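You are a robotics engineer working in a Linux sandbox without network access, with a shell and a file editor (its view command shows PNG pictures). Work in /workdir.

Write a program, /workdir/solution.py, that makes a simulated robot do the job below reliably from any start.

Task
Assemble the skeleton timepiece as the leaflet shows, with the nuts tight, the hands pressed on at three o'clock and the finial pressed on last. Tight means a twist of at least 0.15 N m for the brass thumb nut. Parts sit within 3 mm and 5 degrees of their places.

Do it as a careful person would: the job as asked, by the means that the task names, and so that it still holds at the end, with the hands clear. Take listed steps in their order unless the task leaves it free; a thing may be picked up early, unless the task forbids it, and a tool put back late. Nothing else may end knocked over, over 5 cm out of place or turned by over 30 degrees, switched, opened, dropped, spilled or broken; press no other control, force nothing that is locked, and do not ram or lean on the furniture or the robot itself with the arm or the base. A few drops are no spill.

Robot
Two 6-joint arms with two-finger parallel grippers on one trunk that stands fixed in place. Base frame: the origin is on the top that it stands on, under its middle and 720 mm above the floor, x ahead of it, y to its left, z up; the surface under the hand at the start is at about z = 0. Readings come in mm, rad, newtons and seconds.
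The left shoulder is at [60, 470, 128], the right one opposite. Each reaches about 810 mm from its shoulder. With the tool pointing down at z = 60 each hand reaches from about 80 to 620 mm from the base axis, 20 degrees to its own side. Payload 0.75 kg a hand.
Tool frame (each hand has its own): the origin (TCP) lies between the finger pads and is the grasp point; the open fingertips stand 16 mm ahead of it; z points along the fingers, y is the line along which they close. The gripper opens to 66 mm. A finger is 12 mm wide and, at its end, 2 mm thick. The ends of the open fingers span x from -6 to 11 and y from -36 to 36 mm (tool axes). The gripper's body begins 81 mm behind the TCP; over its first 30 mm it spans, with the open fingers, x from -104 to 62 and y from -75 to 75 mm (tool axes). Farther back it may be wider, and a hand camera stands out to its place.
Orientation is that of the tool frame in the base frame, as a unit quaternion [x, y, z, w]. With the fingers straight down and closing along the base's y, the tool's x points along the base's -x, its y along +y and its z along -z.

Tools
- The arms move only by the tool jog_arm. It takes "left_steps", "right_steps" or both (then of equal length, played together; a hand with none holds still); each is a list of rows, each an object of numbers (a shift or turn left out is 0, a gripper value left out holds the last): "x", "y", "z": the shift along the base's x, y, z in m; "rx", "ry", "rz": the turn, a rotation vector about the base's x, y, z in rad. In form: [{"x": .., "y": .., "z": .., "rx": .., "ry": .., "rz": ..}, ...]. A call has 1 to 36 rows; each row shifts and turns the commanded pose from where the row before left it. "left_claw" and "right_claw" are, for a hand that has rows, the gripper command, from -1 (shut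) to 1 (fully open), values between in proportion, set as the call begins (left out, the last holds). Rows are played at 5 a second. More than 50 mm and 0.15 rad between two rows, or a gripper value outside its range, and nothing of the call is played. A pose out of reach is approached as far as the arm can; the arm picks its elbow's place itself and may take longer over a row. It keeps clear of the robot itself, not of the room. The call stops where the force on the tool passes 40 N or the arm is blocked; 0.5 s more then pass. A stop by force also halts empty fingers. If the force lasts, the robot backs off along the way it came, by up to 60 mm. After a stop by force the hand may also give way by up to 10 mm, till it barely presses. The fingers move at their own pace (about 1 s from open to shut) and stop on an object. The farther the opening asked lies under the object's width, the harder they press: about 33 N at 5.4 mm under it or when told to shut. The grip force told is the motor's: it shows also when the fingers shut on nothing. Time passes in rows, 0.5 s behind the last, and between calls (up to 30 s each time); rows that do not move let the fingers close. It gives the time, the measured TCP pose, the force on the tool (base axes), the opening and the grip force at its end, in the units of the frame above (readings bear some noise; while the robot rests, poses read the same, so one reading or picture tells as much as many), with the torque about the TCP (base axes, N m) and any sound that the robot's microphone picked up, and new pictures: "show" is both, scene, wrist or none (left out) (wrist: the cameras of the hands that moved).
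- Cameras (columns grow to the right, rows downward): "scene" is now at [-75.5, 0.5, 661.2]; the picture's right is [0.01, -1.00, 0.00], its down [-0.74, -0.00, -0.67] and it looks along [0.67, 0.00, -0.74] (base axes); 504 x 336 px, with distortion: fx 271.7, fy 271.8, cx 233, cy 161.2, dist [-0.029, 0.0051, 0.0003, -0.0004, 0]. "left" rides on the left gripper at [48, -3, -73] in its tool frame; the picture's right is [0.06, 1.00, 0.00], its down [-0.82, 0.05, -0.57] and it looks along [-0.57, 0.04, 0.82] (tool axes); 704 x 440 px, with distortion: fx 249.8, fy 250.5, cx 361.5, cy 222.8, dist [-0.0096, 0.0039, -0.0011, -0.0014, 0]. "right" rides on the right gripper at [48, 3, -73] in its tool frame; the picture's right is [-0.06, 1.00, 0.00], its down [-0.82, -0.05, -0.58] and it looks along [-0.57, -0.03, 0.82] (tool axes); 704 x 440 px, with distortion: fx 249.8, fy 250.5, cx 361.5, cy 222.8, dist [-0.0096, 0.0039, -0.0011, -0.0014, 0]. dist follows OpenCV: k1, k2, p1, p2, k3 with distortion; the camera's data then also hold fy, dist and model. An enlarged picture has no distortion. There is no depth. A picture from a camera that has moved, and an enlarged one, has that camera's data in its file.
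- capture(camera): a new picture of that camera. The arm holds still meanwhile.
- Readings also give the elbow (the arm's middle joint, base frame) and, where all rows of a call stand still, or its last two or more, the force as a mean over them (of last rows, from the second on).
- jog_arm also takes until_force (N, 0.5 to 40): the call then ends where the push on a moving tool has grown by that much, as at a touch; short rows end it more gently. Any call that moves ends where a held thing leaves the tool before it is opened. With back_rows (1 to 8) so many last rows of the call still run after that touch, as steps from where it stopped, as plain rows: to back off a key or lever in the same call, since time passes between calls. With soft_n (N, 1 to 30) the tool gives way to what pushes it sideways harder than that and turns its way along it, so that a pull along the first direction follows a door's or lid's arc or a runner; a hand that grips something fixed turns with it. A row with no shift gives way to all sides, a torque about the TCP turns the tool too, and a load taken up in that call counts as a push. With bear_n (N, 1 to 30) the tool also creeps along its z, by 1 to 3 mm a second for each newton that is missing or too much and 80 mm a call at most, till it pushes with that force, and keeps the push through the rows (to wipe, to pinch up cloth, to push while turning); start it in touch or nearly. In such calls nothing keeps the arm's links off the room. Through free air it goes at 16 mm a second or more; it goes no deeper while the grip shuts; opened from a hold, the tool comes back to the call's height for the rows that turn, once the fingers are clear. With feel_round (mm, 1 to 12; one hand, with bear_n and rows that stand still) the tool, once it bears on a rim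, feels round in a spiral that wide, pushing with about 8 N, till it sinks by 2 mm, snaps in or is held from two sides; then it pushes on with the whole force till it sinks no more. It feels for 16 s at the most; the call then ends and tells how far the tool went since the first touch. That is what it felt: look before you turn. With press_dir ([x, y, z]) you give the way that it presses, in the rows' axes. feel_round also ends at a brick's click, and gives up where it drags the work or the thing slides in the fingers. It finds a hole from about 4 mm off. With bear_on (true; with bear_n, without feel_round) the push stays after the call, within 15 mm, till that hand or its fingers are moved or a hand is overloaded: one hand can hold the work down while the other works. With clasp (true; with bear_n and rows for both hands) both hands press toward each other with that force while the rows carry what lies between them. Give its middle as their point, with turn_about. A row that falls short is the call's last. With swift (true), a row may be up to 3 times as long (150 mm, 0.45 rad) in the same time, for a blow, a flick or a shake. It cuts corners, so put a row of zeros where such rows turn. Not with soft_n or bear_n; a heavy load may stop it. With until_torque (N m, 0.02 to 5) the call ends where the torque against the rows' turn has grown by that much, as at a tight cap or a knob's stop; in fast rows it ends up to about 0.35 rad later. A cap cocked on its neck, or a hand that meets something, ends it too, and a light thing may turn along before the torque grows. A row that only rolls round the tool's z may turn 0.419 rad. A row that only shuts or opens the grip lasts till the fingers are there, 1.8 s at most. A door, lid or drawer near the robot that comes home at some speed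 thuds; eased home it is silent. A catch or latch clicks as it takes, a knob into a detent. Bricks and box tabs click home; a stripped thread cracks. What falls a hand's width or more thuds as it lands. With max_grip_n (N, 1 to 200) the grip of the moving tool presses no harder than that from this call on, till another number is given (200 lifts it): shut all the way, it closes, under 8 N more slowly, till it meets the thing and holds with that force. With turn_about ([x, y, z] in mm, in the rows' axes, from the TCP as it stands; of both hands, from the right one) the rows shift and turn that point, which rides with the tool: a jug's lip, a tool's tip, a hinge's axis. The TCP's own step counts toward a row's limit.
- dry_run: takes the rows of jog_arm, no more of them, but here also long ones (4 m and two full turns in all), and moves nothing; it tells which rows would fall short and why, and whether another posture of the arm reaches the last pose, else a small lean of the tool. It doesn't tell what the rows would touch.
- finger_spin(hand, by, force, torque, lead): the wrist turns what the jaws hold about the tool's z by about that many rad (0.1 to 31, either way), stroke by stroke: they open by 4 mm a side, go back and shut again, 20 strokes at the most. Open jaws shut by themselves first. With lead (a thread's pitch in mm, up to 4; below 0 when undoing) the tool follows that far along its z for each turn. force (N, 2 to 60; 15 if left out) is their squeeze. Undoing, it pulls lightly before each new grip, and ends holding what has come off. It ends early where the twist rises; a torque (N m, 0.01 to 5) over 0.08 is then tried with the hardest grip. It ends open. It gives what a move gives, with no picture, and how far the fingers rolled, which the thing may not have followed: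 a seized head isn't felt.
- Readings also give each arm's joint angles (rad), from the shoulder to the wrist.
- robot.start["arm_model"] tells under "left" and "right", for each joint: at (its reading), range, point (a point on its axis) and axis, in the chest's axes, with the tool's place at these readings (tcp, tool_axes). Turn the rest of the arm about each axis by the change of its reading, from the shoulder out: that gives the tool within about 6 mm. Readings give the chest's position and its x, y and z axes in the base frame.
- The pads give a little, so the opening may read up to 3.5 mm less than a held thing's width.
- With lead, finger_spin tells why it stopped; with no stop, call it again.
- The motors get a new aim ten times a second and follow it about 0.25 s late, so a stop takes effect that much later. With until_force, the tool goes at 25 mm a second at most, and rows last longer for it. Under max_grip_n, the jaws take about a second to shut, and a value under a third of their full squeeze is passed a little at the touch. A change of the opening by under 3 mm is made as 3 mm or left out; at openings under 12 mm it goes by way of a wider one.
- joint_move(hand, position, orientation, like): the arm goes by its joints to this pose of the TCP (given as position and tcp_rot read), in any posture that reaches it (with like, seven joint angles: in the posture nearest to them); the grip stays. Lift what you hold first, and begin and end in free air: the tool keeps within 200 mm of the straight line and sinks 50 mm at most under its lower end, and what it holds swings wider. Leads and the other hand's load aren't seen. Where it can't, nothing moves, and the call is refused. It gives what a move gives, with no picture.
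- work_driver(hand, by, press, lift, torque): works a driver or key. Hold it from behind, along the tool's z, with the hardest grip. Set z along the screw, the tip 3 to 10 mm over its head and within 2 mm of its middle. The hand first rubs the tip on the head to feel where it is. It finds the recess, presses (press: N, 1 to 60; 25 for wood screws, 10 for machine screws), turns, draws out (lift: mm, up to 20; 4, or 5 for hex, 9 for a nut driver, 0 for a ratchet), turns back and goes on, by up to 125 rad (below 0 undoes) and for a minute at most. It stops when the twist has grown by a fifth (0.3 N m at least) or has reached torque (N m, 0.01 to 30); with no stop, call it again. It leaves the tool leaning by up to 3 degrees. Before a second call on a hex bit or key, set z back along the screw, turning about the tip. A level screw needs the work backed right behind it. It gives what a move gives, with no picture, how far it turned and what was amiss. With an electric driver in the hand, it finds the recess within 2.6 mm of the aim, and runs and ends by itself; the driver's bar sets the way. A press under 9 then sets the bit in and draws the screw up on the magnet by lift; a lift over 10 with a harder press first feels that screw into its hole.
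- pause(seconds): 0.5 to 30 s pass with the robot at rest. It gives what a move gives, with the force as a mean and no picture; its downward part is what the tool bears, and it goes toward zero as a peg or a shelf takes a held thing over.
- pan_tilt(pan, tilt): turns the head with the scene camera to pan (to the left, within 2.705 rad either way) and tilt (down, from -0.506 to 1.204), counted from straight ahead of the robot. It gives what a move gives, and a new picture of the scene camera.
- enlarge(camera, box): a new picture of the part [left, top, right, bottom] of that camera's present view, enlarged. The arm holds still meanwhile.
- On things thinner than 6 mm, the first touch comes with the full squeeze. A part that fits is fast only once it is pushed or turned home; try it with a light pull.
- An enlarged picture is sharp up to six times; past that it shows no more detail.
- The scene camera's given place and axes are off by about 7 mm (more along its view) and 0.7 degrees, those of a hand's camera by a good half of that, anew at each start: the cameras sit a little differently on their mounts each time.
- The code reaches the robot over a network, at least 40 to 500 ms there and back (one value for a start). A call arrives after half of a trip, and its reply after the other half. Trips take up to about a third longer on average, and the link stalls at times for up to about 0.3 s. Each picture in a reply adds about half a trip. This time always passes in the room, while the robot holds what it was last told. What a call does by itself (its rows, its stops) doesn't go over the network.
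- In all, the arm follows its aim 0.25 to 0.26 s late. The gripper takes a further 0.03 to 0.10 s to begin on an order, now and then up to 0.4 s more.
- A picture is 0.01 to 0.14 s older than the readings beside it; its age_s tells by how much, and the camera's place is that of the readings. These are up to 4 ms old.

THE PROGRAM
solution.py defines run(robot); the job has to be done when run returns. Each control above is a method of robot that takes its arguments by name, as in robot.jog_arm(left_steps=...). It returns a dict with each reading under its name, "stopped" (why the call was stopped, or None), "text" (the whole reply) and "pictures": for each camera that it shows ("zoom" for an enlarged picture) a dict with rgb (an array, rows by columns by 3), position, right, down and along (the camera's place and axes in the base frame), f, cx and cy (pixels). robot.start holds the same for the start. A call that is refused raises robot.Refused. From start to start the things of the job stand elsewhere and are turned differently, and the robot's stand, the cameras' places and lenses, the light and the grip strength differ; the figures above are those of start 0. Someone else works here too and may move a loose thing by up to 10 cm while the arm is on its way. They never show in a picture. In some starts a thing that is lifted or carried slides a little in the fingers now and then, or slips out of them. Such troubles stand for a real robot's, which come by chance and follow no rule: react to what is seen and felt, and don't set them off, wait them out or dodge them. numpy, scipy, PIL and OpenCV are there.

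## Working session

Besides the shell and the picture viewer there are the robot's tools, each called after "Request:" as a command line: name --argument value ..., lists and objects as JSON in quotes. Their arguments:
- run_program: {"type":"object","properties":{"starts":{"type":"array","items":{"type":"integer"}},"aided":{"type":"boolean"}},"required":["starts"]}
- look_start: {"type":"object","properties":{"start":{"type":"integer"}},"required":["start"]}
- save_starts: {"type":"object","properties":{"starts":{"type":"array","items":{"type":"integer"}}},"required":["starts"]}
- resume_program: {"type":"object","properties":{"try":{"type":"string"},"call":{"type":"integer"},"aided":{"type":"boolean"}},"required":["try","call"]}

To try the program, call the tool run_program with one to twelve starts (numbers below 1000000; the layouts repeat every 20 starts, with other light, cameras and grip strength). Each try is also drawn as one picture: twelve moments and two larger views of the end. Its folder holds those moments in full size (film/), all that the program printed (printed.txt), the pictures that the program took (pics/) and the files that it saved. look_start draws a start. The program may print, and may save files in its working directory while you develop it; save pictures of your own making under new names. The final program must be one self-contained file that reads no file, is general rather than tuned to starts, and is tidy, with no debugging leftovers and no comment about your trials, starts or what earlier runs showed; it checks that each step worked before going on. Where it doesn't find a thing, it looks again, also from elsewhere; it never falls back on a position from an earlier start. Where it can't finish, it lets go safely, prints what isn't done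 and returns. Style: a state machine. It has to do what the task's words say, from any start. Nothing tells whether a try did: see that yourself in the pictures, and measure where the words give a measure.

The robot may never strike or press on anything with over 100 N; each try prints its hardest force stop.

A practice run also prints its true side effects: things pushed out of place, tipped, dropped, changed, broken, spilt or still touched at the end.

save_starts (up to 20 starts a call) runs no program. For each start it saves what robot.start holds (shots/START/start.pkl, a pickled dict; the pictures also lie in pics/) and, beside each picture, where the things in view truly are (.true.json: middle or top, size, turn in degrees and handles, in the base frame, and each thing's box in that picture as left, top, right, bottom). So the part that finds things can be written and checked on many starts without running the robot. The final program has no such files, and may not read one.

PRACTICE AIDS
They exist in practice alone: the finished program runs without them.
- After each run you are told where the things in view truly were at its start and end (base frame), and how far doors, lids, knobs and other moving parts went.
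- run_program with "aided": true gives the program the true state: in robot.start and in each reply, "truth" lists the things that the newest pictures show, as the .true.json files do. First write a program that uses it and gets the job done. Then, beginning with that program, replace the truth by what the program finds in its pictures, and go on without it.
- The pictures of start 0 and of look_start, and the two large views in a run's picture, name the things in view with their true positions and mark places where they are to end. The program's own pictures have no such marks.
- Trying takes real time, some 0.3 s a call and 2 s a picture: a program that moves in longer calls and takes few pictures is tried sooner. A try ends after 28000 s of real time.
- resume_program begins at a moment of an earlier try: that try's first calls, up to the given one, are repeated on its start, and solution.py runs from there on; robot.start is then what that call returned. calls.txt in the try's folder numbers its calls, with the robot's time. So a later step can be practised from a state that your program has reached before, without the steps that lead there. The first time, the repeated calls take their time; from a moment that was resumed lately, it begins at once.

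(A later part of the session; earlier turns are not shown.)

```bash
cd /workdir; cat src/f_arm.py src/l_fasten.py
```

```text
# -------------------------------------------------------------------- arms

class Mishap(Exception):
    """A step went wrong in a way that can be tried again."""


JOINTS = [0, 1, 3, 4, 5, 6]
JERKS = np.array([1.5, 3, 5, 1, 1, 1.5]) / 1000
STIFFNESS = np.array([43, 265, 227, 10.4, 37, 10.4])
OPEN = 66
TIP = np.array([2.5, 0, 16])


def tool_axes(bearing, lean):
    """The fingers point down, leaning out along a bearing; the camera is on the side behind that bearing."""
    return rot(EZ * bearing) @ rot(EY * (np.pi - lean))


def finger_section(back, opening, side):
    """The four corners of a finger, so far back from its tip (tool frame)."""
    near, far = 7.4 + 0.2 * back + 0.9 * max(back - 52, 0), -2.4 - 0.35 * back
    inner, outer = opening / 2 + 0.1 * back, opening / 2 + 1.6 + 0.46 * back
    return np.array([[x, side * y, TIP[2] - back] for x in (near, far) for y in (inner, outer)])


def finger_edges(opening):
    lines = []
    for side in (-1, 1):
        tip, back = finger_section(0, opening, side), finger_section(30, opening, side)
        for A, B, n in (tip[1], back[1], 16), (tip[2], back[2], 14), (tip[0], tip[2], 10):
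            lines.append((A + 0.06 * (B - A), A + 0.94 * (B - A), n))
    return [Lines(lines)]


class Arm:
    """One arm: its kinematics, its joints' friction, its gripper and its camera.

    Joint angles are those that the motors read; poses are true ones, as far as `errors`
    (six joint offsets, a small turn of the camera and a small shift of the hand) is known.
    """

    def __init__(self, robot, side):
        self.robot, self.side = robot, side
        start, model = robot.start, robot.start["arm_model"][side]
        points = np.array(model["point"])[JOINTS]
        upper = points[2] - points[1]
        self.shoulder = points[1] + start["chest position"]
        self.links = np.linalg.norm([upper, points[4] - points[2], model["tcp"] - points[4]], axis=1)
        self.sign = np.sign(model["axis"][0][2])
        self.knee = np.arctan2(cross(model["axis"][1], EZ) @ upper, upper[2]) - model["at"][1]
        self.range = np.array(model["range"])[JOINTS]
        self.range[2, 0], self.range[3], self.range[4, 0] = self.knee + 0.25, (-1.9, 1.9), 0.2
        self.errors, self.snapped = np.zeros(12), False
        self.note(start)
        self.lose_aim()
        self.friction = np.array([6, 13, 9, 2, 2.5, 4.5]) / 1000
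        self.told_mount = inv(self.forward(self.q)) @ self.told_camera(start["pictures"][side])
        self.mount = self.told_mount
        self.wide = Picture(start["pictures"][side], self.camera())
        self.mat = np.array([85.0, 120.0, 150.0])

    # Kinematics

    def forward(self, q):
        waist = rot(EZ * self.sign * q[0])
        upper, fore = waist @ rot(EY * (q[1] + self.knee)), waist @ rot(EY * (q[1] + q[2]))
        hand = fore @ rot(EZ * self.sign * q[3]) @ rot(EY * q[4]) @ rot(EZ * self.sign * q[5])
        return pose(self.shoulder + np.c_[upper[:, 2], fore[:, 2], hand[:, 2]] @ self.links, hand)

    def inverse(self, T):
        """Joint angles for a pose or an array of poses; out of reach, the arm is stretched."""
        R, (a, b, c) = T[..., :3, :3], self.links
        x, y, z = np.moveaxis(T[..., :3, 3] - c * R[..., 2] - self.shoulder, -1, 0)
        waist = np.arctan2(y, x)
        bend = np.arccos(np.clip((x * x + y * y + z * z - a * a - b * b) / (2 * a * b), -1, 1))
        upper = np.arctan2(np.hypot(x, y), z) - np.arctan2(b * np.sin(bend), a + b * np.cos(bend))
        M = Rotation.from_euler("ZY", np.stack([waist, upper + bend], -1)).inv().as_matrix() @ R
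        return np.stack([self.sign * waist, upper - self.knee, bend + self.knee,
                         self.sign * np.arctan2(M[..., 1, 2], M[..., 0, 2]), np.arccos(np.clip(M[..., 2, 2], -1, 1)),
                         self.sign * np.arctan2(M[..., 2, 1], -M[..., 2, 0])], -1)

    def joints(self, T):
        return self.inverse(T @ pose(-self.errors[9:])) - self.errors[:6]

    def leeway(self, T):
        """How far the joints are from their limits at a pose (negative: out of reach)."""
        q = self.joints(T)
        return np.minimum(q - self.range[:, 0], self.range[:, 1] - q).min(-1)

    def reachable(self, T):
        """The pose itself or, if that is out of reach, the nearest one with the hand leaning about its fingertips."""
        if self.leeway(T) > 0:
            return T
        tip = apply(T, TIP)
        across = unit(cross(EZ, tip - self.shoulder))
        poses = np.array([moved(T, np.r_[across * lean, 0, 0, 0], tip) for lean in sorted(np.arange(-0.7, 0.7, 0.02), key=abs)])
        able = self.leeway(poses) > 0
        if not able.any():
            raise Mishap("the way is out of reach")
        return poses[able.argmax()]

    def tool(self, q=None):
        return self.forward((self.q if q is None else q) + self.errors[:6]) @ pose(self.errors[9:])

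    def camera(self, errors=None):
        errors = self.errors if errors is None else errors
        return self.forward(self.q + errors[:6]) @ moved(self.mount, errors[6:], TIP)

    def bearing(self, point):
        return heading(point - self.shoulder)

    # Moving

    def ask(self, control, **arguments):
        try:
            reply = getattr(self.robot, control)(**arguments)
        except self.robot.Refused as refusal:
            raise Mishap(f"{control} was refused: {refusal}") from refusal
        self.snapped |= "snap" in (reply.get("heard") or "")
        return reply

    def note(self, reply):
        side = self.side
        self.q = self.inverse(pose(reply[side + "_position"], Rotation.from_quat(reply[side + "_tcp_rot"]).as_matrix()))
        self.opening = reply[side + "_grip_width"]
        self.force, self.torque = np.array(reply[side + "_wrist_force"]), np.array(reply[side + "_torque"])
        self.stopped, self.text = reply["stopped"], reply["text"]

    def command(self, aims, opening=None, **options):
        """Sends the motors' aim through these joint angles."""
        rows, before = [], self.forward(self.aim)
        for aim in aims:
            after = self.forward(aim)
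            step = np.r_[(after[:3, 3] - before[:3, 3]) / 1000, rotvec(after[:3, :3] @ before[:3, :3].T)]
            n = int(max(np.linalg.norm(step[:3]) / 0.049, np.linalg.norm(step[3:]) / 0.149) / (3 if options.get("swift") else 1)) + 1
            rows += [dict(zip(("x", "y", "z", "rx", "ry", "rz"), map(float, step / n)))] * n
            before = after
        if opening is not None:
            options[self.side + "_claw"] = float(np.clip(2 * opening / OPEN - 1, -1, 1))
        self.aim = aims[-1]
        for first in range(0, len(rows), 36):
            self.note(self.ask("jog_arm", **{self.side + "_steps": rows[first:first + 36]}, **options))
            if self.stopped:
                self.lose_aim()
                if "until_torque" in options:
                    return
                raise Mishap(self.stopped)

    def lose_aim(self):
        """After the robot has moved its aim by itself, takes it to be where the arm is."""
        self.aim, self.due, self.sure, self.way = self.q.copy(), self.q.copy(), False, np.zeros(6)

    def fix_aim(self):
        """In free air, sets the motors' aim to a known pose."""
        T = self.forward(self.aim)
        self.note(self.ask("joint_move", hand=self.side, position=T[:3, 3].tolist(), like=np.insert(self.aim, 2, 0).tolist(),
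                           orientation=Rotation.from_matrix(T[:3, :3]).as_quat().tolist()))
        self.due, self.sure, self.way = self.q.copy(), True, np.zeros(6)

    def play(self, q):
        """How far each joint trails its aim; the shoulder's friction grows with its load."""
        wrist = self.forward(q) @ pose(-self.links[2] * EZ)
        return self.friction * [1, 0.42 + np.hypot(*(wrist[:3, 3] - self.shoulder)[:2]) / 900, 1, 1, 1, 1]

    def follow(self, path, opening=None, touching=False, **options):
        """Moves the joints through a path. A joint that turns back is first led across its friction.

        A joint that stays still is relieved of its strain, so that it doesn't creep.
        The path begins where the joints are or, when `touching` something, where they would be without it.
        """
        aims, aim, q = [], self.aim, self.due if touching else self.q
        moving = np.abs(path - q).max(0) > 1e-9
        for goal in path:
            step = goal - q
            step[(np.abs(step) < 0.0007) & (step * self.way <= 0)] = 0
            way = moving * np.where(step == 0, self.way, np.sign(step))
            aim, q, self.way = aim + step + (way - self.way) * self.play(goal), q + step, way
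            aims.append(aim)
        self.due = q
        self.command(aims, opening, **options)

    def line(self, start, end, pace=45):
        """Joint angles along a straight move, `pace` mm or less to a row."""
        shift, twist = end[:3, 3] - start[:3, 3], rotvec(end[:3, :3] @ start[:3, :3].T)
        n = int(max(np.linalg.norm(shift) / pace, np.linalg.norm(twist) / 0.13)) + 1
        poses = [pose(start[:3, 3] + s * shift, rot(s * twist) @ start[:3, :3]) for s in np.arange(1, n + 1) / n]
        return [self.joints(self.reachable(T)) for T in poses]

    def arc(self, start, end):
        """Joint angles along an even move of all joints."""
        coarse = np.array([self.forward(q) for q in np.linspace(start, end, 9)])
        length = np.linalg.norm(np.diff(coarse[:, :3, 3], axis=0), axis=1).max() * 8
        twist = max(np.linalg.norm(rotvec(B[:3, :3] @ A[:3, :3].T)) for A, B in zip(coarse, coarse[1:])) * 8
        return list(np.linspace(start, end, int(max(length / 46, twist / 0.14)) + 2)[1:])

    def travel(self, T, opening=None):
        """Swings the arm to a pose, never lower on the way than a straight line would be."""
        if not self.sure:
            self.fix_aim()
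        path = self.arc(self.q, self.joints(self.reachable(T)))
        poses = np.array([self.tool(q) for q in path])
        poses[:, 2, 3] = np.maximum(poses[:, 2, 3], np.linspace(self.tool()[2, 3], T[2, 3], len(path) + 1)[1:])
        self.follow([high if leeway > 0 else q for q, high, leeway in zip(path, self.joints(poses), self.leeway(poses))], opening)

    def glide(self, T, pace=45, opening=None):
        self.follow(self.line(self.tool(), T, pace), opening)

    def steer(self, T, points, slack=1.0, gain=1.0):
        """A short move that brings some points of the tool to where pose T has them, in height within the slack.

        The big joints move in jerks, so they are left still where the others can make up for them.
        """
        def error(q):
            tool = self.tool(q)
            miss = (apply(tool, points) - apply(T, points)) / [0.2, 0.2, slack]
            return np.r_[miss.ravel(), rotvec(tool @ inv(T)) / [0.005, 0.005, 0.012]]

        goal = self.joints(T)
        J = np.stack([error(goal + 1e-4 * e) / 1e-4 for e in np.eye(6)], 1)
        risk, plans = ((J * JERKS) ** 2).sum(0), []
        for still in product((False, True), repeat=6):
            still, miss = np.array(still), self.q - goal
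            miss[~still] = np.linalg.lstsq(J[:, ~still], -J[:, still] @ miss[still], rcond=None)[0]
            plans.append((((J @ miss) ** 2).sum() + risk[~still].sum(), goal + miss))
        self.inch(self.q, self.q + gain * (min(plans, key=lambda plan: plan[0])[1] - self.q))

    def sink(self, depth, point, touching=False):
        """Lowers a point of the tool by the shoulder alone, which keeps it closely in line."""
        start, shoulder = self.due if touching else self.q, np.eye(6)[1]
        rate = (apply(self.tool(start), point) - apply(self.tool(start + 1e-4 * shoulder), point))[2] / 1e-4
        self.inch(start, start + shoulder * depth / rate, touching)

    def inch(self, start, end, touching=False):
        rows = int(np.linalg.norm((self.tool(start) - self.tool(end))[:3, 3]) / 5) + 2
        self.follow(list(np.linspace(start, end, rows)[1:]) + [end], touching=touching)

    def stir(self, size=1.0):
        """Circles the fingertips in a widening spiral, pressing down a little harder."""
        s = np.linspace(0, 1, 19)[1:]
        radius, phase = size * (0.35 + 0.65 * s), 6 * np.pi * s
        shifts = np.c_[0 * s, 0.005 * s, 0 * s, 0.022 * radius * np.sin(phase), 0.014 * radius * np.cos(phase), 0 * s]
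        rest = shifts[-1] * np.eye(6)[1]
        self.due = self.due + rest
        self.command(list(self.aim + shifts) + [self.aim + rest])

    def wiggle(self, radius):
        """Works the whole hand round a small level circle."""
        shifts = np.vstack([ring(radius, 0, 8), ring(radius, 0, 8)[:2], np.zeros((2, 3))])
        self.follow([self.joints(pose(shift) @ self.tool(self.due)) for shift in shifts], touching=True)

    def push(self, force, point):
        """Strains the joints so that a point of the tool presses straight down harder by so many newtons."""
        rates = np.array([apply(self.tool(self.q + 1e-4 * e) - self.tool(), point)[2] for e in np.eye(6)]) / 1e-4
        strain = -force * rates / 1000 / STIFFNESS
        self.due = self.due + strain
        self.command([self.aim + share * strain for share in np.linspace(0, 1, int(abs(force) / 4) + 2)[1:]])

    def relax(self):
        """Takes the strain out of the joints, so that the hand stays put when it lets go."""
        self.follow([self.q, self.q], touching=True)

    def set_fingers(self, opening, **options):
        self.command([self.aim], opening, **options)

    def gauge_friction(self):
        """Rocks all joints to and fro, and takes their friction from how far they trail."""
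        here, lags = self.aim, []
        for way in (1, -1, 1, -1):
            self.command([here - way * 0.035] * 2 + [here - way * 0.02, here - way * 0.01, here, here])
            lags.append(way * (here - self.q))
        found = np.clip(np.mean(lags, axis=0) * self.friction / self.play(here), 0.001, 0.025)
        self.friction = self.friction + [0.75, 0.75, 0.35, 0.5, 0.3, 0.6] * (found - self.friction)
        self.way = -np.ones(6)
        trace('friction', self.friction * 1000)  #dev

    # Seeing

    @staticmethod
    def told_camera(data):
        return pose(data["position"], square_up(np.c_[data["right"], data["down"], data["along"]]))

    def picture(self, X=None, masked=True):
        """A new picture: the whole view, or an enlargement that takes in the points X."""
        if X is None:
            data = self.ask("capture", camera=self.side)["pictures"][self.side]
        else:
            data = self.ask("enlarge", camera=self.side, box=self.box(X))["pictures"]["zoom"]
        self.q = self.inverse(self.told_camera(data) @ inv(self.told_mount))
        picture = Picture(data, self.camera())
        if masked:
            self.mask_fingers(picture)
        if X is None:
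            mat = mat_colour(picture)
            self.mat = self.mat if mat is None else mat
        return picture

    def box(self, X):
        self.wide.camera, size = self.camera(), self.wide.size
        uv = np.clip(self.wide.project(X), 0, size)
        span = np.ceil(size * np.clip((np.ptp(uv, axis=0) / size).max(), 1 / 6, 1)).astype(int)
        corner = np.clip((uv.min(0) + uv.max(0) - span) / 2, 0, size - span).astype(int)
        return [int(v) for v in np.r_[corner, corner + span]]

    def mask_fingers(self, picture):
        for side in (-1, 1):
            for backs in (-0.6, 50), (50, 72):
                sections = np.vstack([finger_section(back, self.opening - 0.8, side) for back in backs])
                sections += [[0.7, 0, 0], [0.7, 1.2 * side, 0], [-0.7, 0, 0], [-0.7, 1.2 * side, 0]] * 2
                picture.block(apply(self.tool(), sections))

    def find_mount(self):
        """Finds where the camera truly sits, from the fingertips' outline at two openings."""
        views = []
        for opening in (24, OPEN):
            self.set_fingers(opening)
            span = TIP + [[x, y, 0] for x in (-28, 22) for y in (-self.opening / 2 - 22, self.opening / 2 + 22)]
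            views.append((self.picture(apply(self.tool(), span), masked=False), self.opening))
        tool, prior = self.tool(), stiffness(0.001, 8)
        toward = unit(apply(tool, TIP) - self.camera()[:3, 3])
        guesses = [pose(toward * depth) @ tool for depth in np.arange(-12, 12.1, 1.5)]
        fits = [seek_edges(picture, finger_edges(opening), guesses, TIP, prior, 12) for picture, opening in views]
        if min(fit.support for fit in fits) < 0.5:
            raise Mishap("the fingertips were not made out")
        weights = [fit.information[3:, 3:] for fit in fits]
        tip = np.linalg.solve(sum(weights), sum(w @ fit.pivot for w, fit in zip(weights, fits)))
        self.mount = pose(TIP - apply(inv(tool), tip)) @ self.mount

    def viewpoint(self, point, distance, bearing, lean, slant):
        """The tool's pose from which the camera sees a point at a slant to the fingers."""
        R = tool_axes(bearing, lean)
        return pose(point - R @ (self.mount[:3, 3] + distance * rot(-slant * EY) @ EZ), R)


# ------------------------------------------------------- screwing, pressing

THREAD_PITCH, TIGHT = 1.0, 0.25


def plan_strokes(arms, scene, part, seat):
    """The move with the longest strokes on a nut, and the spins of one stroke (clockwise)."""
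    best = (-NEVER,)
    for arm, pitch in product(arms, rad([0, 10, 20, 30, 40])):
        hold = Hold(NUT, NUT.bands[0], pitch, 10)
        poses = seat @ SPINS @ hold.T
        able = (pose_costs(arm, scene, poses, hold.opening, 40, part) < 12) & (arm.leeway(poses) > 0.17)
        able &= np.abs(arm.joints(poses)[:, 5]) < 2.6
        for first in np.flatnonzero(able):
            spins = (first - np.arange(len(SPINS))) % len(SPINS)
            spins = spins[:able[spins].argmin()]
            best = max(best, (len(spins) - 9 * pitch, arm, hold, SPINS[spins]), key=lambda plan: plan[0])
    if best[0] < 0:
        raise Mishap("found no way to turn it")
    _, arm, hold, spins = best
    trace('strokes', arm.side, np.degrees(hold.pitch), len(spins))  #dev
    return Move(0, arm, part, hold, np.eye(4), spins[0] @ hold.T, seat), spins


class Screwing(Handling):
    """Runs a nut that stands on its stud down, stroke by stroke, and tightens it."""

    def __init__(self, scout, part, step):
        seat = scout.scene.plate.T @ step.seat
        part.T = raised(seat, np.clip(part.T[2, 3] - seat[2, 3], 0, 7))
        move, self.spins = plan_strokes(scout.arms, scout.scene, part, seat)
        super().__init__(scout, move)
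        self.on_post = True
        self.track(step)

    def twist(self):
        """The torque in the wrist's last joint, with its friction (N m, clockwise)."""
        return -self.arm.torque @ self.arm.tool()[:3, 2]

    def stroke(self, height, brisk):
        """Joint angles along a stroke, with the nut's foot at this height."""
        poses = pose([*self.part.T[:2, 3], height], self.goal[:3, :3]) @ self.spins @ self.hold.T
        path = self.arm.joints(poses)
        return list(path[(len(path) - 1) % 2::2] if brisk and self.hold.pitch == 0 else path)

    def wring(self, idle):
        """Twists with a firm grip, a little at a time; tells whether the nut withstands enough."""
        arm = self.arm
        arm.set_fingers(0, max_grip_n=26)
        start, twists = arm.tool(), [0]
        while np.linalg.norm(rotvec(arm.tool(arm.due) @ inv(start))) < 0.35:
            twists.append((self.twist() - idle) / np.cos(self.hold.pitch))
            trace('  wring', twists[-1], 'turned', np.degrees(rotvec(arm.tool() @ inv(start))), arm.force, arm.opening, _tr('brass thumb nut', self.goal[:3, 3]))  #dev
            if np.mean(twists[-2:]) > TIGHT:
                return True
            T = moved(arm.tool(arm.due), np.r_[-EZ * (0.03 if twists[-1] < TIGHT - 0.08 else 0.015), 0, 0, 0], self.part.middle)
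            if arm.leeway(T) < 0.02:
                break
            arm.follow([arm.joints(T)] * 2, touching=True)
        return False

    def tighten(self):
        arm, seat, idle = self.arm, self.goal[2, 3], 0.1
        lead = THREAD_PITCH * (len(self.spins) - 1) / len(SPINS)
        self.reach_for()
        for _ in range(int(13 / lead)):
            if not self.find_part(3):
                raise Mishap("the nut is not seen on its stud")
            height = self.part.T[2, 3]
            brisk = height - lead > seat + 1.3
            self.shut(8)
            if brisk:
                arm.follow(self.stroke(height - 2, True), touching=True, swift=True)
            else:
                arm.follow(self.stroke(height - 2, False), touching=True, until_torque=0.13)
            trace('stroke', height - seat, brisk, 'twist', self.twist(), arm.force, 'miss', apply(arm.tool(), PAD) - apply(arm.tool(arm.due), PAD), arm.opening, _tr('brass thumb nut', self.goal[:3, 3]))  #dev
            if not brisk and (arm.stopped or self.twist() > idle + 0.1) and self.wring(idle):
                self.tight = True
                return
            arm.set_fingers(self.hold.opening)
            self.holding = False
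            back = self.stroke(max(height - lead, seat), True)[::-1]
            back = back[np.abs(np.array(back)[:, 5] - arm.q[5]).argmin():]
            arm.follow(back, swift=True)
            idle += 0.3 * (np.clip(-self.twist(), 0.05, 0.2) - idle)
        raise Mishap("it did not get tight")
```

```bash
cd /workdir; cat src/d_parts.py dev/tail.py; cat dev/e_fin.py
```

```text
# ------------------------------------------------------------------- parts
# A part's frame has its origin in the middle of its foot and z up its bore.

class Kind:
    """A kind of part: its shape, and the bands (radius, from z, to z) where fingers may hold it.

    It is `keyed` if it matters which way it points. `plainness` tells how readily its edges
    are met in pictures, `vividness` how well its colours usually stand out.
    """

    def __init__(self, name, solids, bands=(), keyed=False, reversible=False, plainness=1.0, vividness=0.55):
        self.name, self.solids, self.bands = name, solids, bands
        self.keyed, self.reversible, self.plainness, self.vividness = keyed, reversible, plainness, vividness
        self.corners = np.vstack([solid.corners() for solid in solids])
        self.height = self.corners[:, 2].max()
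        self.centre = EZ * (self.height + self.corners[:, 2].min()) / 2
        self.radius = np.linalg.norm(self.corners - self.centre, axis=1).max()
        self.lumps = [solid.corners() for solid in solids] if self.radius > 100 else [self.corners]
        self.painted = [(solid, solid.corners()) for solid in solids if solid.colour is not None]

    def distance(self, X):
        return np.minimum.reduce([solid.distance(X) for solid in self.solids])

    def resting_tilts(self):
        """The tilts at which the part lies still on a level."""
        tilts = rad(np.arange(-1, 181))
        height = -(np.c_[np.sin(tilts), 0 * tilts, np.cos(tilts)] @ (self.corners - self.centre).T).min(1)
        return [tilt for tilt, a, b, c in zip(tilts[1:], height, height[1:], height[2:]) if b < min(a, c) - 0.02]


class Thing:
    """A part, or the plate, with its best known pose."""

    def __init__(self, kind, T):
        self.kind, self.T, self.mounted = kind, T, False

    @property
    def middle(self):
        return apply(self.T, self.kind.centre)


def arbor(z):
    """The steel tube of a wheel, split where its disc sits."""
    return [Round(STEEL, 0, z, 5.75, bore=2.5, edges="bwi"), Round(STEEL, z, 44, 5.75, bore=2.5, edges="twi")]


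def wheel(name, colour, top, tips, roots, inner, plainness=1.0):
    disc = [Round(None, top - 2, top, tips, bore=inner, edges="tb"),
            Round(None, top - 2, top, roots, bore=inner, edges="t"),
            Round(colour, top - 2, top, (tips + roots) / 2 - 0.3, bore=inner, edges="i"),
            Round(STEEL, top - 9, top - 3, 7.5, edges="")]
    return Kind(name, arbor(top - 2) + disc, [(5.75, top, 44)], plainness=plainness)


def pointer(name, half_width, shoulder, length):
    blade = [(5.5, -half_width), (shoulder, -half_width), (length, 0), (shoulder, half_width), (5.5, half_width)]
    return Kind(name, [Slab(DARK, 0, 1.5, blade, 1), Round(DARK, 0, 10, 6.2, bore=2.5)], [(6.2, 0, 10)], keyed=True, plainness=0.9)


def anchor_arms():
    pieces = [(5, -2.2), (16.4, 10.9), (15.4, 14.9), (3.3, -0.1)], [(16.4, 10.9), (19.6, 18.4), (15.4, 19.4), (15.4, 14.9)]
    pieces += tuple([(-x, y) for x, y in piece[::-1]] for piece in pieces)
    return [Slab(DARK, 27.9, 31.7, piece) for piece in pieces]


def disc_mark(z, r, at=(0, 0)):
    return Round(DARK, z - 0.1, z + 0.01, r, edges="t", at=at)


BARREL = Kind("mainspring barrel", [Round(BRASS, 0, 12, 25, bore=2.5, edges="bwi"), Round(BRASS, 12, 14, 28.8, edges=""),
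                                    Round(None, 12, 14, 29.8, edges="tb"), Round(None, 12, 14.01, 27.8, edges="t"),
                                    arbor(14)[1]], [(5.75, 14, 44)], plainness=1.1, vividness=0.75)
CENTRE = wheel("center wheel", BRASS, 19, 26.8, 24.8, 22)
THIRD = wheel("third wheel", BRASS, 23, 22.8, 20.8, 18)
FOURTH = wheel("fourth wheel", BRASS, 27, 19.8, 17.8, 15)
ESCAPE = wheel("escape wheel", STEEL, 31, 14.2, 12.2, 10, 0.87)
ANCHOR = Kind("pallet anchor", arbor(28) + anchor_arms(), [(5.75, 32, 44)], keyed=True, vividness=0.33)
STEM = Kind("bell stem", [Round(DARK, 0, 50, 8, bore=3.5)], [(8, 0, 50)], reversible=True, vividness=0.38)
PILLAR = Kind("brass pillar", [Round(BRASS, 0, 4, 9, bore=3.5), Round(BRASS, 4, 41, 7, edges="w"),
                               Round(BRASS, 41, 45, 9, bore=3.5)], [(7, 5, 40)], reversible=True, plainness=0.9)
BELL = Kind("steel bell", [Round(None, 0, 8, 26, edges="bw"), Round(STEEL, 8, 14, 24, 22, edges=""),
                           Round(STEEL, 14, 19.9, 22, 10, edges=""), disc_mark(20, 3.7)], [(26, 0, 8)],
            plainness=1.15, vividness=0.8)
BRIDGE = Kind("bridge bar", [Slab(BRASS, 0, 8, rectangle(10, 124), 3)]
              + [Hole(DARK, 0, 8, r, at=(0, y)) for r, y in ((3.4, 112), (3.1, 32), (3.4, -112))], [(10, 0, 8)], keyed=True)
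NUT = Kind("brass thumb nut", [Round(BRASS, 0, 4, 7, bore=3.35, edges="bwi"), Round(None, 3.9, 4, 7, edges="t"),
                               Round(BRASS, 4, 13, 11, bore=3.35, edges=""), Round(BRASS, 12.9, 13, 11, bore=3.35, edges="i"),
                               Round(None, 4, 13, 11.5, bore=3.35, edges="tbw"),
                               Round(None, 4, 13, 11, bore=3.35, edges="t")], [(11.5, 4, 13)], plainness=1.2, vividness=0.6)
DIAL = Kind("clock face", [Round(None, 0, 4, 6, edges=""), Round(BRASS, 4, 13, 28),
                           Round(STEEL, 13, 13.4, 27.05, edges="t"), disc_mark(13.4, 2.96)], [(28, 4, 13)], keyed=True, vividness=0.7)
HOUR = pointer("hour hand", 2.5, 11.9, 16.9)
MINUTE = pointer("minute hand", 1.5, 18.2, 26.2)
FINIAL = Kind("finial", [Round(BRASS, 0, 8.5, 6.5, bore=2.5, edges="bwi"), Round(BRASS, 8.5, 10.7, 6.5, 5.95, edges="tw"),
                         Round(BRASS, 10.7, 12.4, 5.95, 3.5, edges="w"), Round(BRASS, 12.4, 13, 3.5, 1, edges="")], [(6.5, 0, 9)],
              plainness=0.88)

# The plate's frame has its origin in the middle of the brass sheet, on top. Its pins stand in a row along y.
ROW = -22
BELL_STUD = (38, -50)
STUDS = [(ROW, 118), (ROW, -106), BELL_STUD]
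TALL_PIN = (ROW, 38)
STUD_TOP, PIN_TOP, TALL_PIN_TOP = 62.7, 40, 90
MAT, TABLE, PLATE_LEVEL = 10, 0, 36


def pin(at, top):
    return [Round(STEEL, 0, top - 2, 2, edges="bw", at=at), Round(STEEL, top - 2, top, 2, 0.9, edges="tw", at=at)]


def stud(at):
    return [Round(STEEL, 0, 52, 3, edges="bw", at=at), Round(STEEL, 52, STUD_TOP - 0.6, 3, edges="w", at=at),
            Round(STEEL, STUD_TOP - 0.6, STUD_TOP, 3, 2.4, edges="t", at=at)]


PLATE_BODY = [Slab(BRASS, -22, -5, rectangle(72.2, 134.4), 8), Slab(BRASS, -1.4, 0, rectangle(65.05, 127.55), 4)]
PLATE_POSTS = sum([pin((ROW, y), PIN_TOP) for y in (75, 4, -26, -53, -80)] + [stud(at) for at in STUDS],
                  pin(TALL_PIN, TALL_PIN_TOP))
PLATE = Kind("plate", PLATE_BODY + PLATE_POSTS, keyed=True)
KINDS = [BARREL, CENTRE, THIRD, FOURTH, ESCAPE, ANCHOR, STEM, PILLAR, BELL, NUT, DIAL, HOUR, MINUTE, FINIAL]


class Step:
    """One step of the leaflet: which part goes on which post, how high it sits, and which way it points."""

    def __init__(self, kind, post, top, height, yaw=0, fixing="SEAT", mouth=0, bore=(0, 0)):
        self.kind, self.fixing = kind, fixing
        self.tip = np.array([*post, top], float)
        self.mouth = np.array([*bore, mouth], float)
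        self.seat = pose([*post, height], rot(EZ * rad(yaw))) @ pose([-bore[0], -bore[1], 0])
        self.travel = top - height - mouth
        self.bite = 1.9 if kind in (NUT, FINIAL) else 3.5


LEAFLET = [
    Step(BARREL, (ROW, 75), PIN_TOP, 0),
    Step(CENTRE, TALL_PIN, TALL_PIN_TOP, 0),
    Step(THIRD, (ROW, 4), PIN_TOP, 0),
    Step(FOURTH, (ROW, -26), PIN_TOP, 0),
    Step(ESCAPE, (ROW, -53), PIN_TOP, 0),
    Step(ANCHOR, (ROW, -80), PIN_TOP, 0),
    Step(STEM, BELL_STUD, STUD_TOP, 0),
    *[Step(PILLAR, post, STUD_TOP, 0) for post in STUDS[:2]],
    Step(BELL, BELL_STUD, STUD_TOP, 33, mouth=17),
    Step(BRIDGE, TALL_PIN, TALL_PIN_TOP, 45, bore=(0, 32)),
    *[Step(NUT, post, STUD_TOP, 53, fixing="SCREW") for post in STUDS],
    Step(DIAL, TALL_PIN, TALL_PIN_TOP, 49, mouth=4),
    Step(HOUR, TALL_PIN, TALL_PIN_TOP, 62.4, yaw=-90, fixing="PRESS"),
    Step(MINUTE, TALL_PIN, TALL_PIN_TOP, 72.4, fixing="PRESS"),
    Step(FINIAL, TALL_PIN, TALL_PIN_TOP, 82.4, fixing="PRESS"),
]
BRIDGE_END = Step(BRIDGE, STUDS[1], STUD_TOP, 45, bore=(0, -112))




# ======================================================= DEV TAIL (not part of the final program)
import pickle as _pk, sys as _sys, time as _time, traceback as _tb
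np.set_printoptions(suppress=True, linewidth=170, precision=2)
_LOG = []
STOP, FRAGILE = map(int, open('/workdir/dev/stop.txt').read().split())
_NAMES = {'hour hand': 'short hour pointer', 'minute hand': 'long minute pointer', 'finial': 'brass finial'}
Job._defaults = dict(faults=[], plate_in_doubt=False, done=0, mishaps=0, searches=0, regrips=0, last_seen=None)
_state = dict(calls=0, truth=None, t=0)


class _Spy:
    def __init__(self, robot):
        self._r = robot; self.start = robot.start; self.Refused = robot.Refused

    def __getattr__(self, name):
        f = getattr(self._r, name)

        def call(**kw):
            r = f(**kw); _state['calls'] += 1; _state['t'] = r.get('t', _state['t'])
            if r.get('truth'): _state['truth'] = r['truth']
            if r.get('stopped'): trace('!! stopped', name, r['stopped'][:150])
            _state['last'] = r
            odd = [l for l in r.get('text', '').splitlines() if any(w in l.lower() for w in ('sound', 'click', 'snap', 'thud', 'crack', 'heard'))]
            if odd: trace('sound', odd, {k: v for k, v in r.items() if 'sound' in k or 'heard' in k})
            return r
        return call


_picture = Arm.picture


def trace(*a):
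    line = ' '.join(map(str, ['#%d' % _state['calls']] + ['%.2f' % v if isinstance(v, float) else np.round(v, 1) if isinstance(v, np.ndarray) else v for v in a]))
    open('trace.txt', 'a').write(' '.join(line.split()).replace('[ ', '[') + '\n')


def print(*a):
    import builtins
    trace('!!', *a); builtins.print('#%d' % _state['calls'], *[str(v)[:400] for v in a])


def _tr(name, near=None):
    T = [t for t in _state['truth'] or [] if t['name'] == name and (near is None or np.hypot(*(np.array(t['centre']) - near)[:2]) < 25)]
    return [(t['centre'], t['yaw'], t['tilt']) for t in T]


def mark(*items):
    """Notes shapes to draw on the newest logged picture."""
    _LOG[-1].setdefault('marks', []).extend((k.name, T.copy()) for k, T in items)


def _logged(self, X=None, masked=True):
    p = _picture(self, X, masked); d = dict(list(_state['last']['pictures'].values())[0])
    d['rgb'] = cv2.imencode('.png', d['rgb'])[1]
    _LOG.append(dict(tag=_sys._getframe(1).f_code.co_name, call=_state['calls'], side=self.side, data=d, camera=p.camera, wide=X is None, q=self.q.copy(), aim=self.aim.copy(),
                     tool=self.tool(), opening=self.opening, mat=self.mat, mount=self.mount, errors=self.errors.copy(), blocked=cv2.imencode('.png', p.blocked)[1], truth=_state['last'].get('truth'), X=X))
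    return p


Arm.picture = _logged
_run = run
_BYNAME = {k.name: k for k in KINDS + [BRIDGE, PLATE]}


def _dump(o):
    """Plain-data copy of the job (classes by name), so that it pickles whatever the module is called."""
    memo = {}
    def go(o):
        if id(o) in memo: return memo[id(o)]
        if isinstance(o, Enum): return ('__E', o.name)
        if isinstance(o, Kind): return ('__K', o.name)
        if isinstance(o, Step): return ('__S', LEAFLET.index(o))
        if isinstance(o, (list, tuple)): return type(o)(go(v) for v in o)
        if isinstance(o, dict): return {go(k): go(v) for k, v in o.items()}
        if type(o).__name__ in globals() and hasattr(o, '__dict__') and globals()[type(o).__name__] is type(o):
            d = memo[id(o)] = {'__class': type(o).__name__}
            d.update({k: go(v) for k, v in o.__dict__.items() if k not in ('robot', 'tone', 'slopes')})
            return d
        return o
    return go(o)


def _undump(o, robot):
    memo = {}
    def go(o):
        if id(o) in memo: return memo[id(o)]
        if isinstance(o, tuple) and len(o) == 2 and isinstance(o[0], str) and o[0] == '__E': return State[o[1]]
        if isinstance(o, tuple) and len(o) == 2 and isinstance(o[0], str) and o[0] in ('__K', '__S'): return _BYNAME[o[1]] if o[0] == '__K' else LEAFLET[o[1]]
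        if isinstance(o, (list, tuple)): return type(o)(go(v) for v in o)
        if isinstance(o, dict) and '__class' in o:
            x = memo[id(o)] = object.__new__(globals()[o['__class']])
            x.__dict__.update({k: go(v) for k, v in o.items() if k != '__class'})
            if isinstance(x, Arm): x.robot = robot
            if isinstance(x, Picture): x.slopes = {}
            return x
        if isinstance(o, dict): return {go(k): go(v) for k, v in o.items()}
        return o
    return go(o)


def _snap(job, tag=''):
    import gzip
    with gzip.open('snap_%d.pkl' % _state['calls'], 'wb', 1) as f: _pk.dump(_dump(job), f)


def _resume(robot, run, call):
    import gzip
    _state['calls'] = call
    return _undump(_pk.load(gzip.open('/workdir/runs/%s/snap_%d.pkl' % (run, call))), robot)


def _snapping(name):
    f = getattr(Job, name, None)
    def g(self):
        _snap(self); _state['state'] = name
        open('snaps.txt', 'a').write('%d %s %s\n' % (_state['calls'], name, getattr(self, 'done', '')))
        return f(self)
    if f: setattr(Job, name, g)


for _n in ('choose', 'align', 'screw', 'press'): _snapping(_n)


def _job(robot):
    """The job and state of the snapshot named in dev/resume.txt."""
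    run, call = open('/workdir/dev/resume.txt').read().split()[:2]
    job = Job.__new__(Job); job.__dict__.update(getattr(Job, '_defaults', {})); job.__dict__.update(_resume(robot, run, int(call)).__dict__)
    name = [l.split()[1] for l in open('/workdir/runs/%s/snaps.txt' % run) if l.split()[0] == call][-1]
    if job.handling and not hasattr(job.handling, 'planned_grip'): job.handling.planned_grip = job.handling.grip
    if name == 'choose' and job.handling and not getattr(job.handling, 'on_post', 0): job.handling = None
    if job.handling: job.handling.hold.least = 0.92 * job.handling.hold.width - 3.5; job.handling.__dict__ = {**dict(on_post=False, tight=False, plate=job.scene.plate), **job.handling.__dict__}
    if not hasattr(job.scene, 'failed_grips'): job.scene.failed_grips = []; job.scene.mat_back = 529; job.scene.maps = job.scene.maps - [2.5, 0, 0]
    for arm in job.scout.arms:
        if arm.side + '_position' in robot.start: arm.note(robot.start)
        arm.snapped = getattr(arm, 'snapped', False)
        if not hasattr(arm, 'way'): del arm.play; arm.lose_aim(); arm.friction = np.array([6, 13, 8, 3, 2, 4]) / 1000
    return job, State[name.upper()]


def _main(robot):
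    if '_experiment' in globals(): return _experiment(robot)
    if robot.start.get('t', 0) > 0.5:
        job, state = _job(robot); job.run(state)
    else: _run(robot)


def run(robot):
    t0 = _time.time()
    try:
        _main(_Spy(robot))
    except Exception:
        [print(l) for l in _tb.format_exc().splitlines()[-7:]]
    finally:
        _pk.dump(_LOG, open('log.pkl', 'wb'))
        print('calls', _state['calls'], 'pictures', len(_LOG), 'robot time', _state['t'], 'wall', round(_time.time() - t0), 'cpu', round(_time.process_time()))

LEAFLET[:] = [LEAFLET[17]]
def _tf(): return [(t['centre'], t['tilt']) for t in _state['truth'] or [] if 'finial' in t['name']]
def _press(self, step):
    self.seat(step)
    self.let_go()
    self.see_seated(step); trace('free', _tf())
    arm, corner = self.arm, TIP + EX * np.clip(20 * self.hold.pitch, -4, 4)
    self.withdraw()
    self.reach_for(pose(EZ * (self.kind.height + 3), self.planned_grip[:3, :3]) @ pose(-corner))
    trace('over', _tf())
    for f in (6, 6, 6, 6):
        arm.set_fingers(0)
        if f == 6 and not hasattr(self, 'down'): arm.sink(apply(inv(self.part.T) @ arm.tool(), corner)[2] - self.kind.height + 1, corner); self.down = 1
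        for k in range(2):
            arm.push(3, corner)
            trace('push', apply(inv(self.part.T) @ arm.tool(), corner), arm.force, _tf())
        P = self.part.T; self.see_seated(step); self.part.T = P; trace('   ', _tf())
    arm.relax(); arm.sink(-8, corner); arm.set_fingers(self.hold.opening)
    self.see_seated(step); trace('after tamp', _tf())
    self.withdraw(); self.reach_for(); self.shut(); self.sight(step)
    point = apply(inv(self.grip), step.mouth)
    arm.sink(1, PAD, True)
    for k in range(6):
        arm.push(3, point)
        trace('held push', apply(arm.tool(), point), arm.force, _tf()); self.see_seated(step)
    self.let_go(); self.see_seated(step); trace('after held', _tf())
    self.withdraw(); self.reach_for(); self.shut(10)
    arm.push(-5, point); trace('pull', apply(arm.tool(), point), arm.force, _tf()); self.see_seated(step)
    arm.push(-3, point); trace('pull', apply(arm.tool(), point), arm.force, _tf()); self.see_seated(step)
    raise Mishap('end')
Handling.press = _press
```

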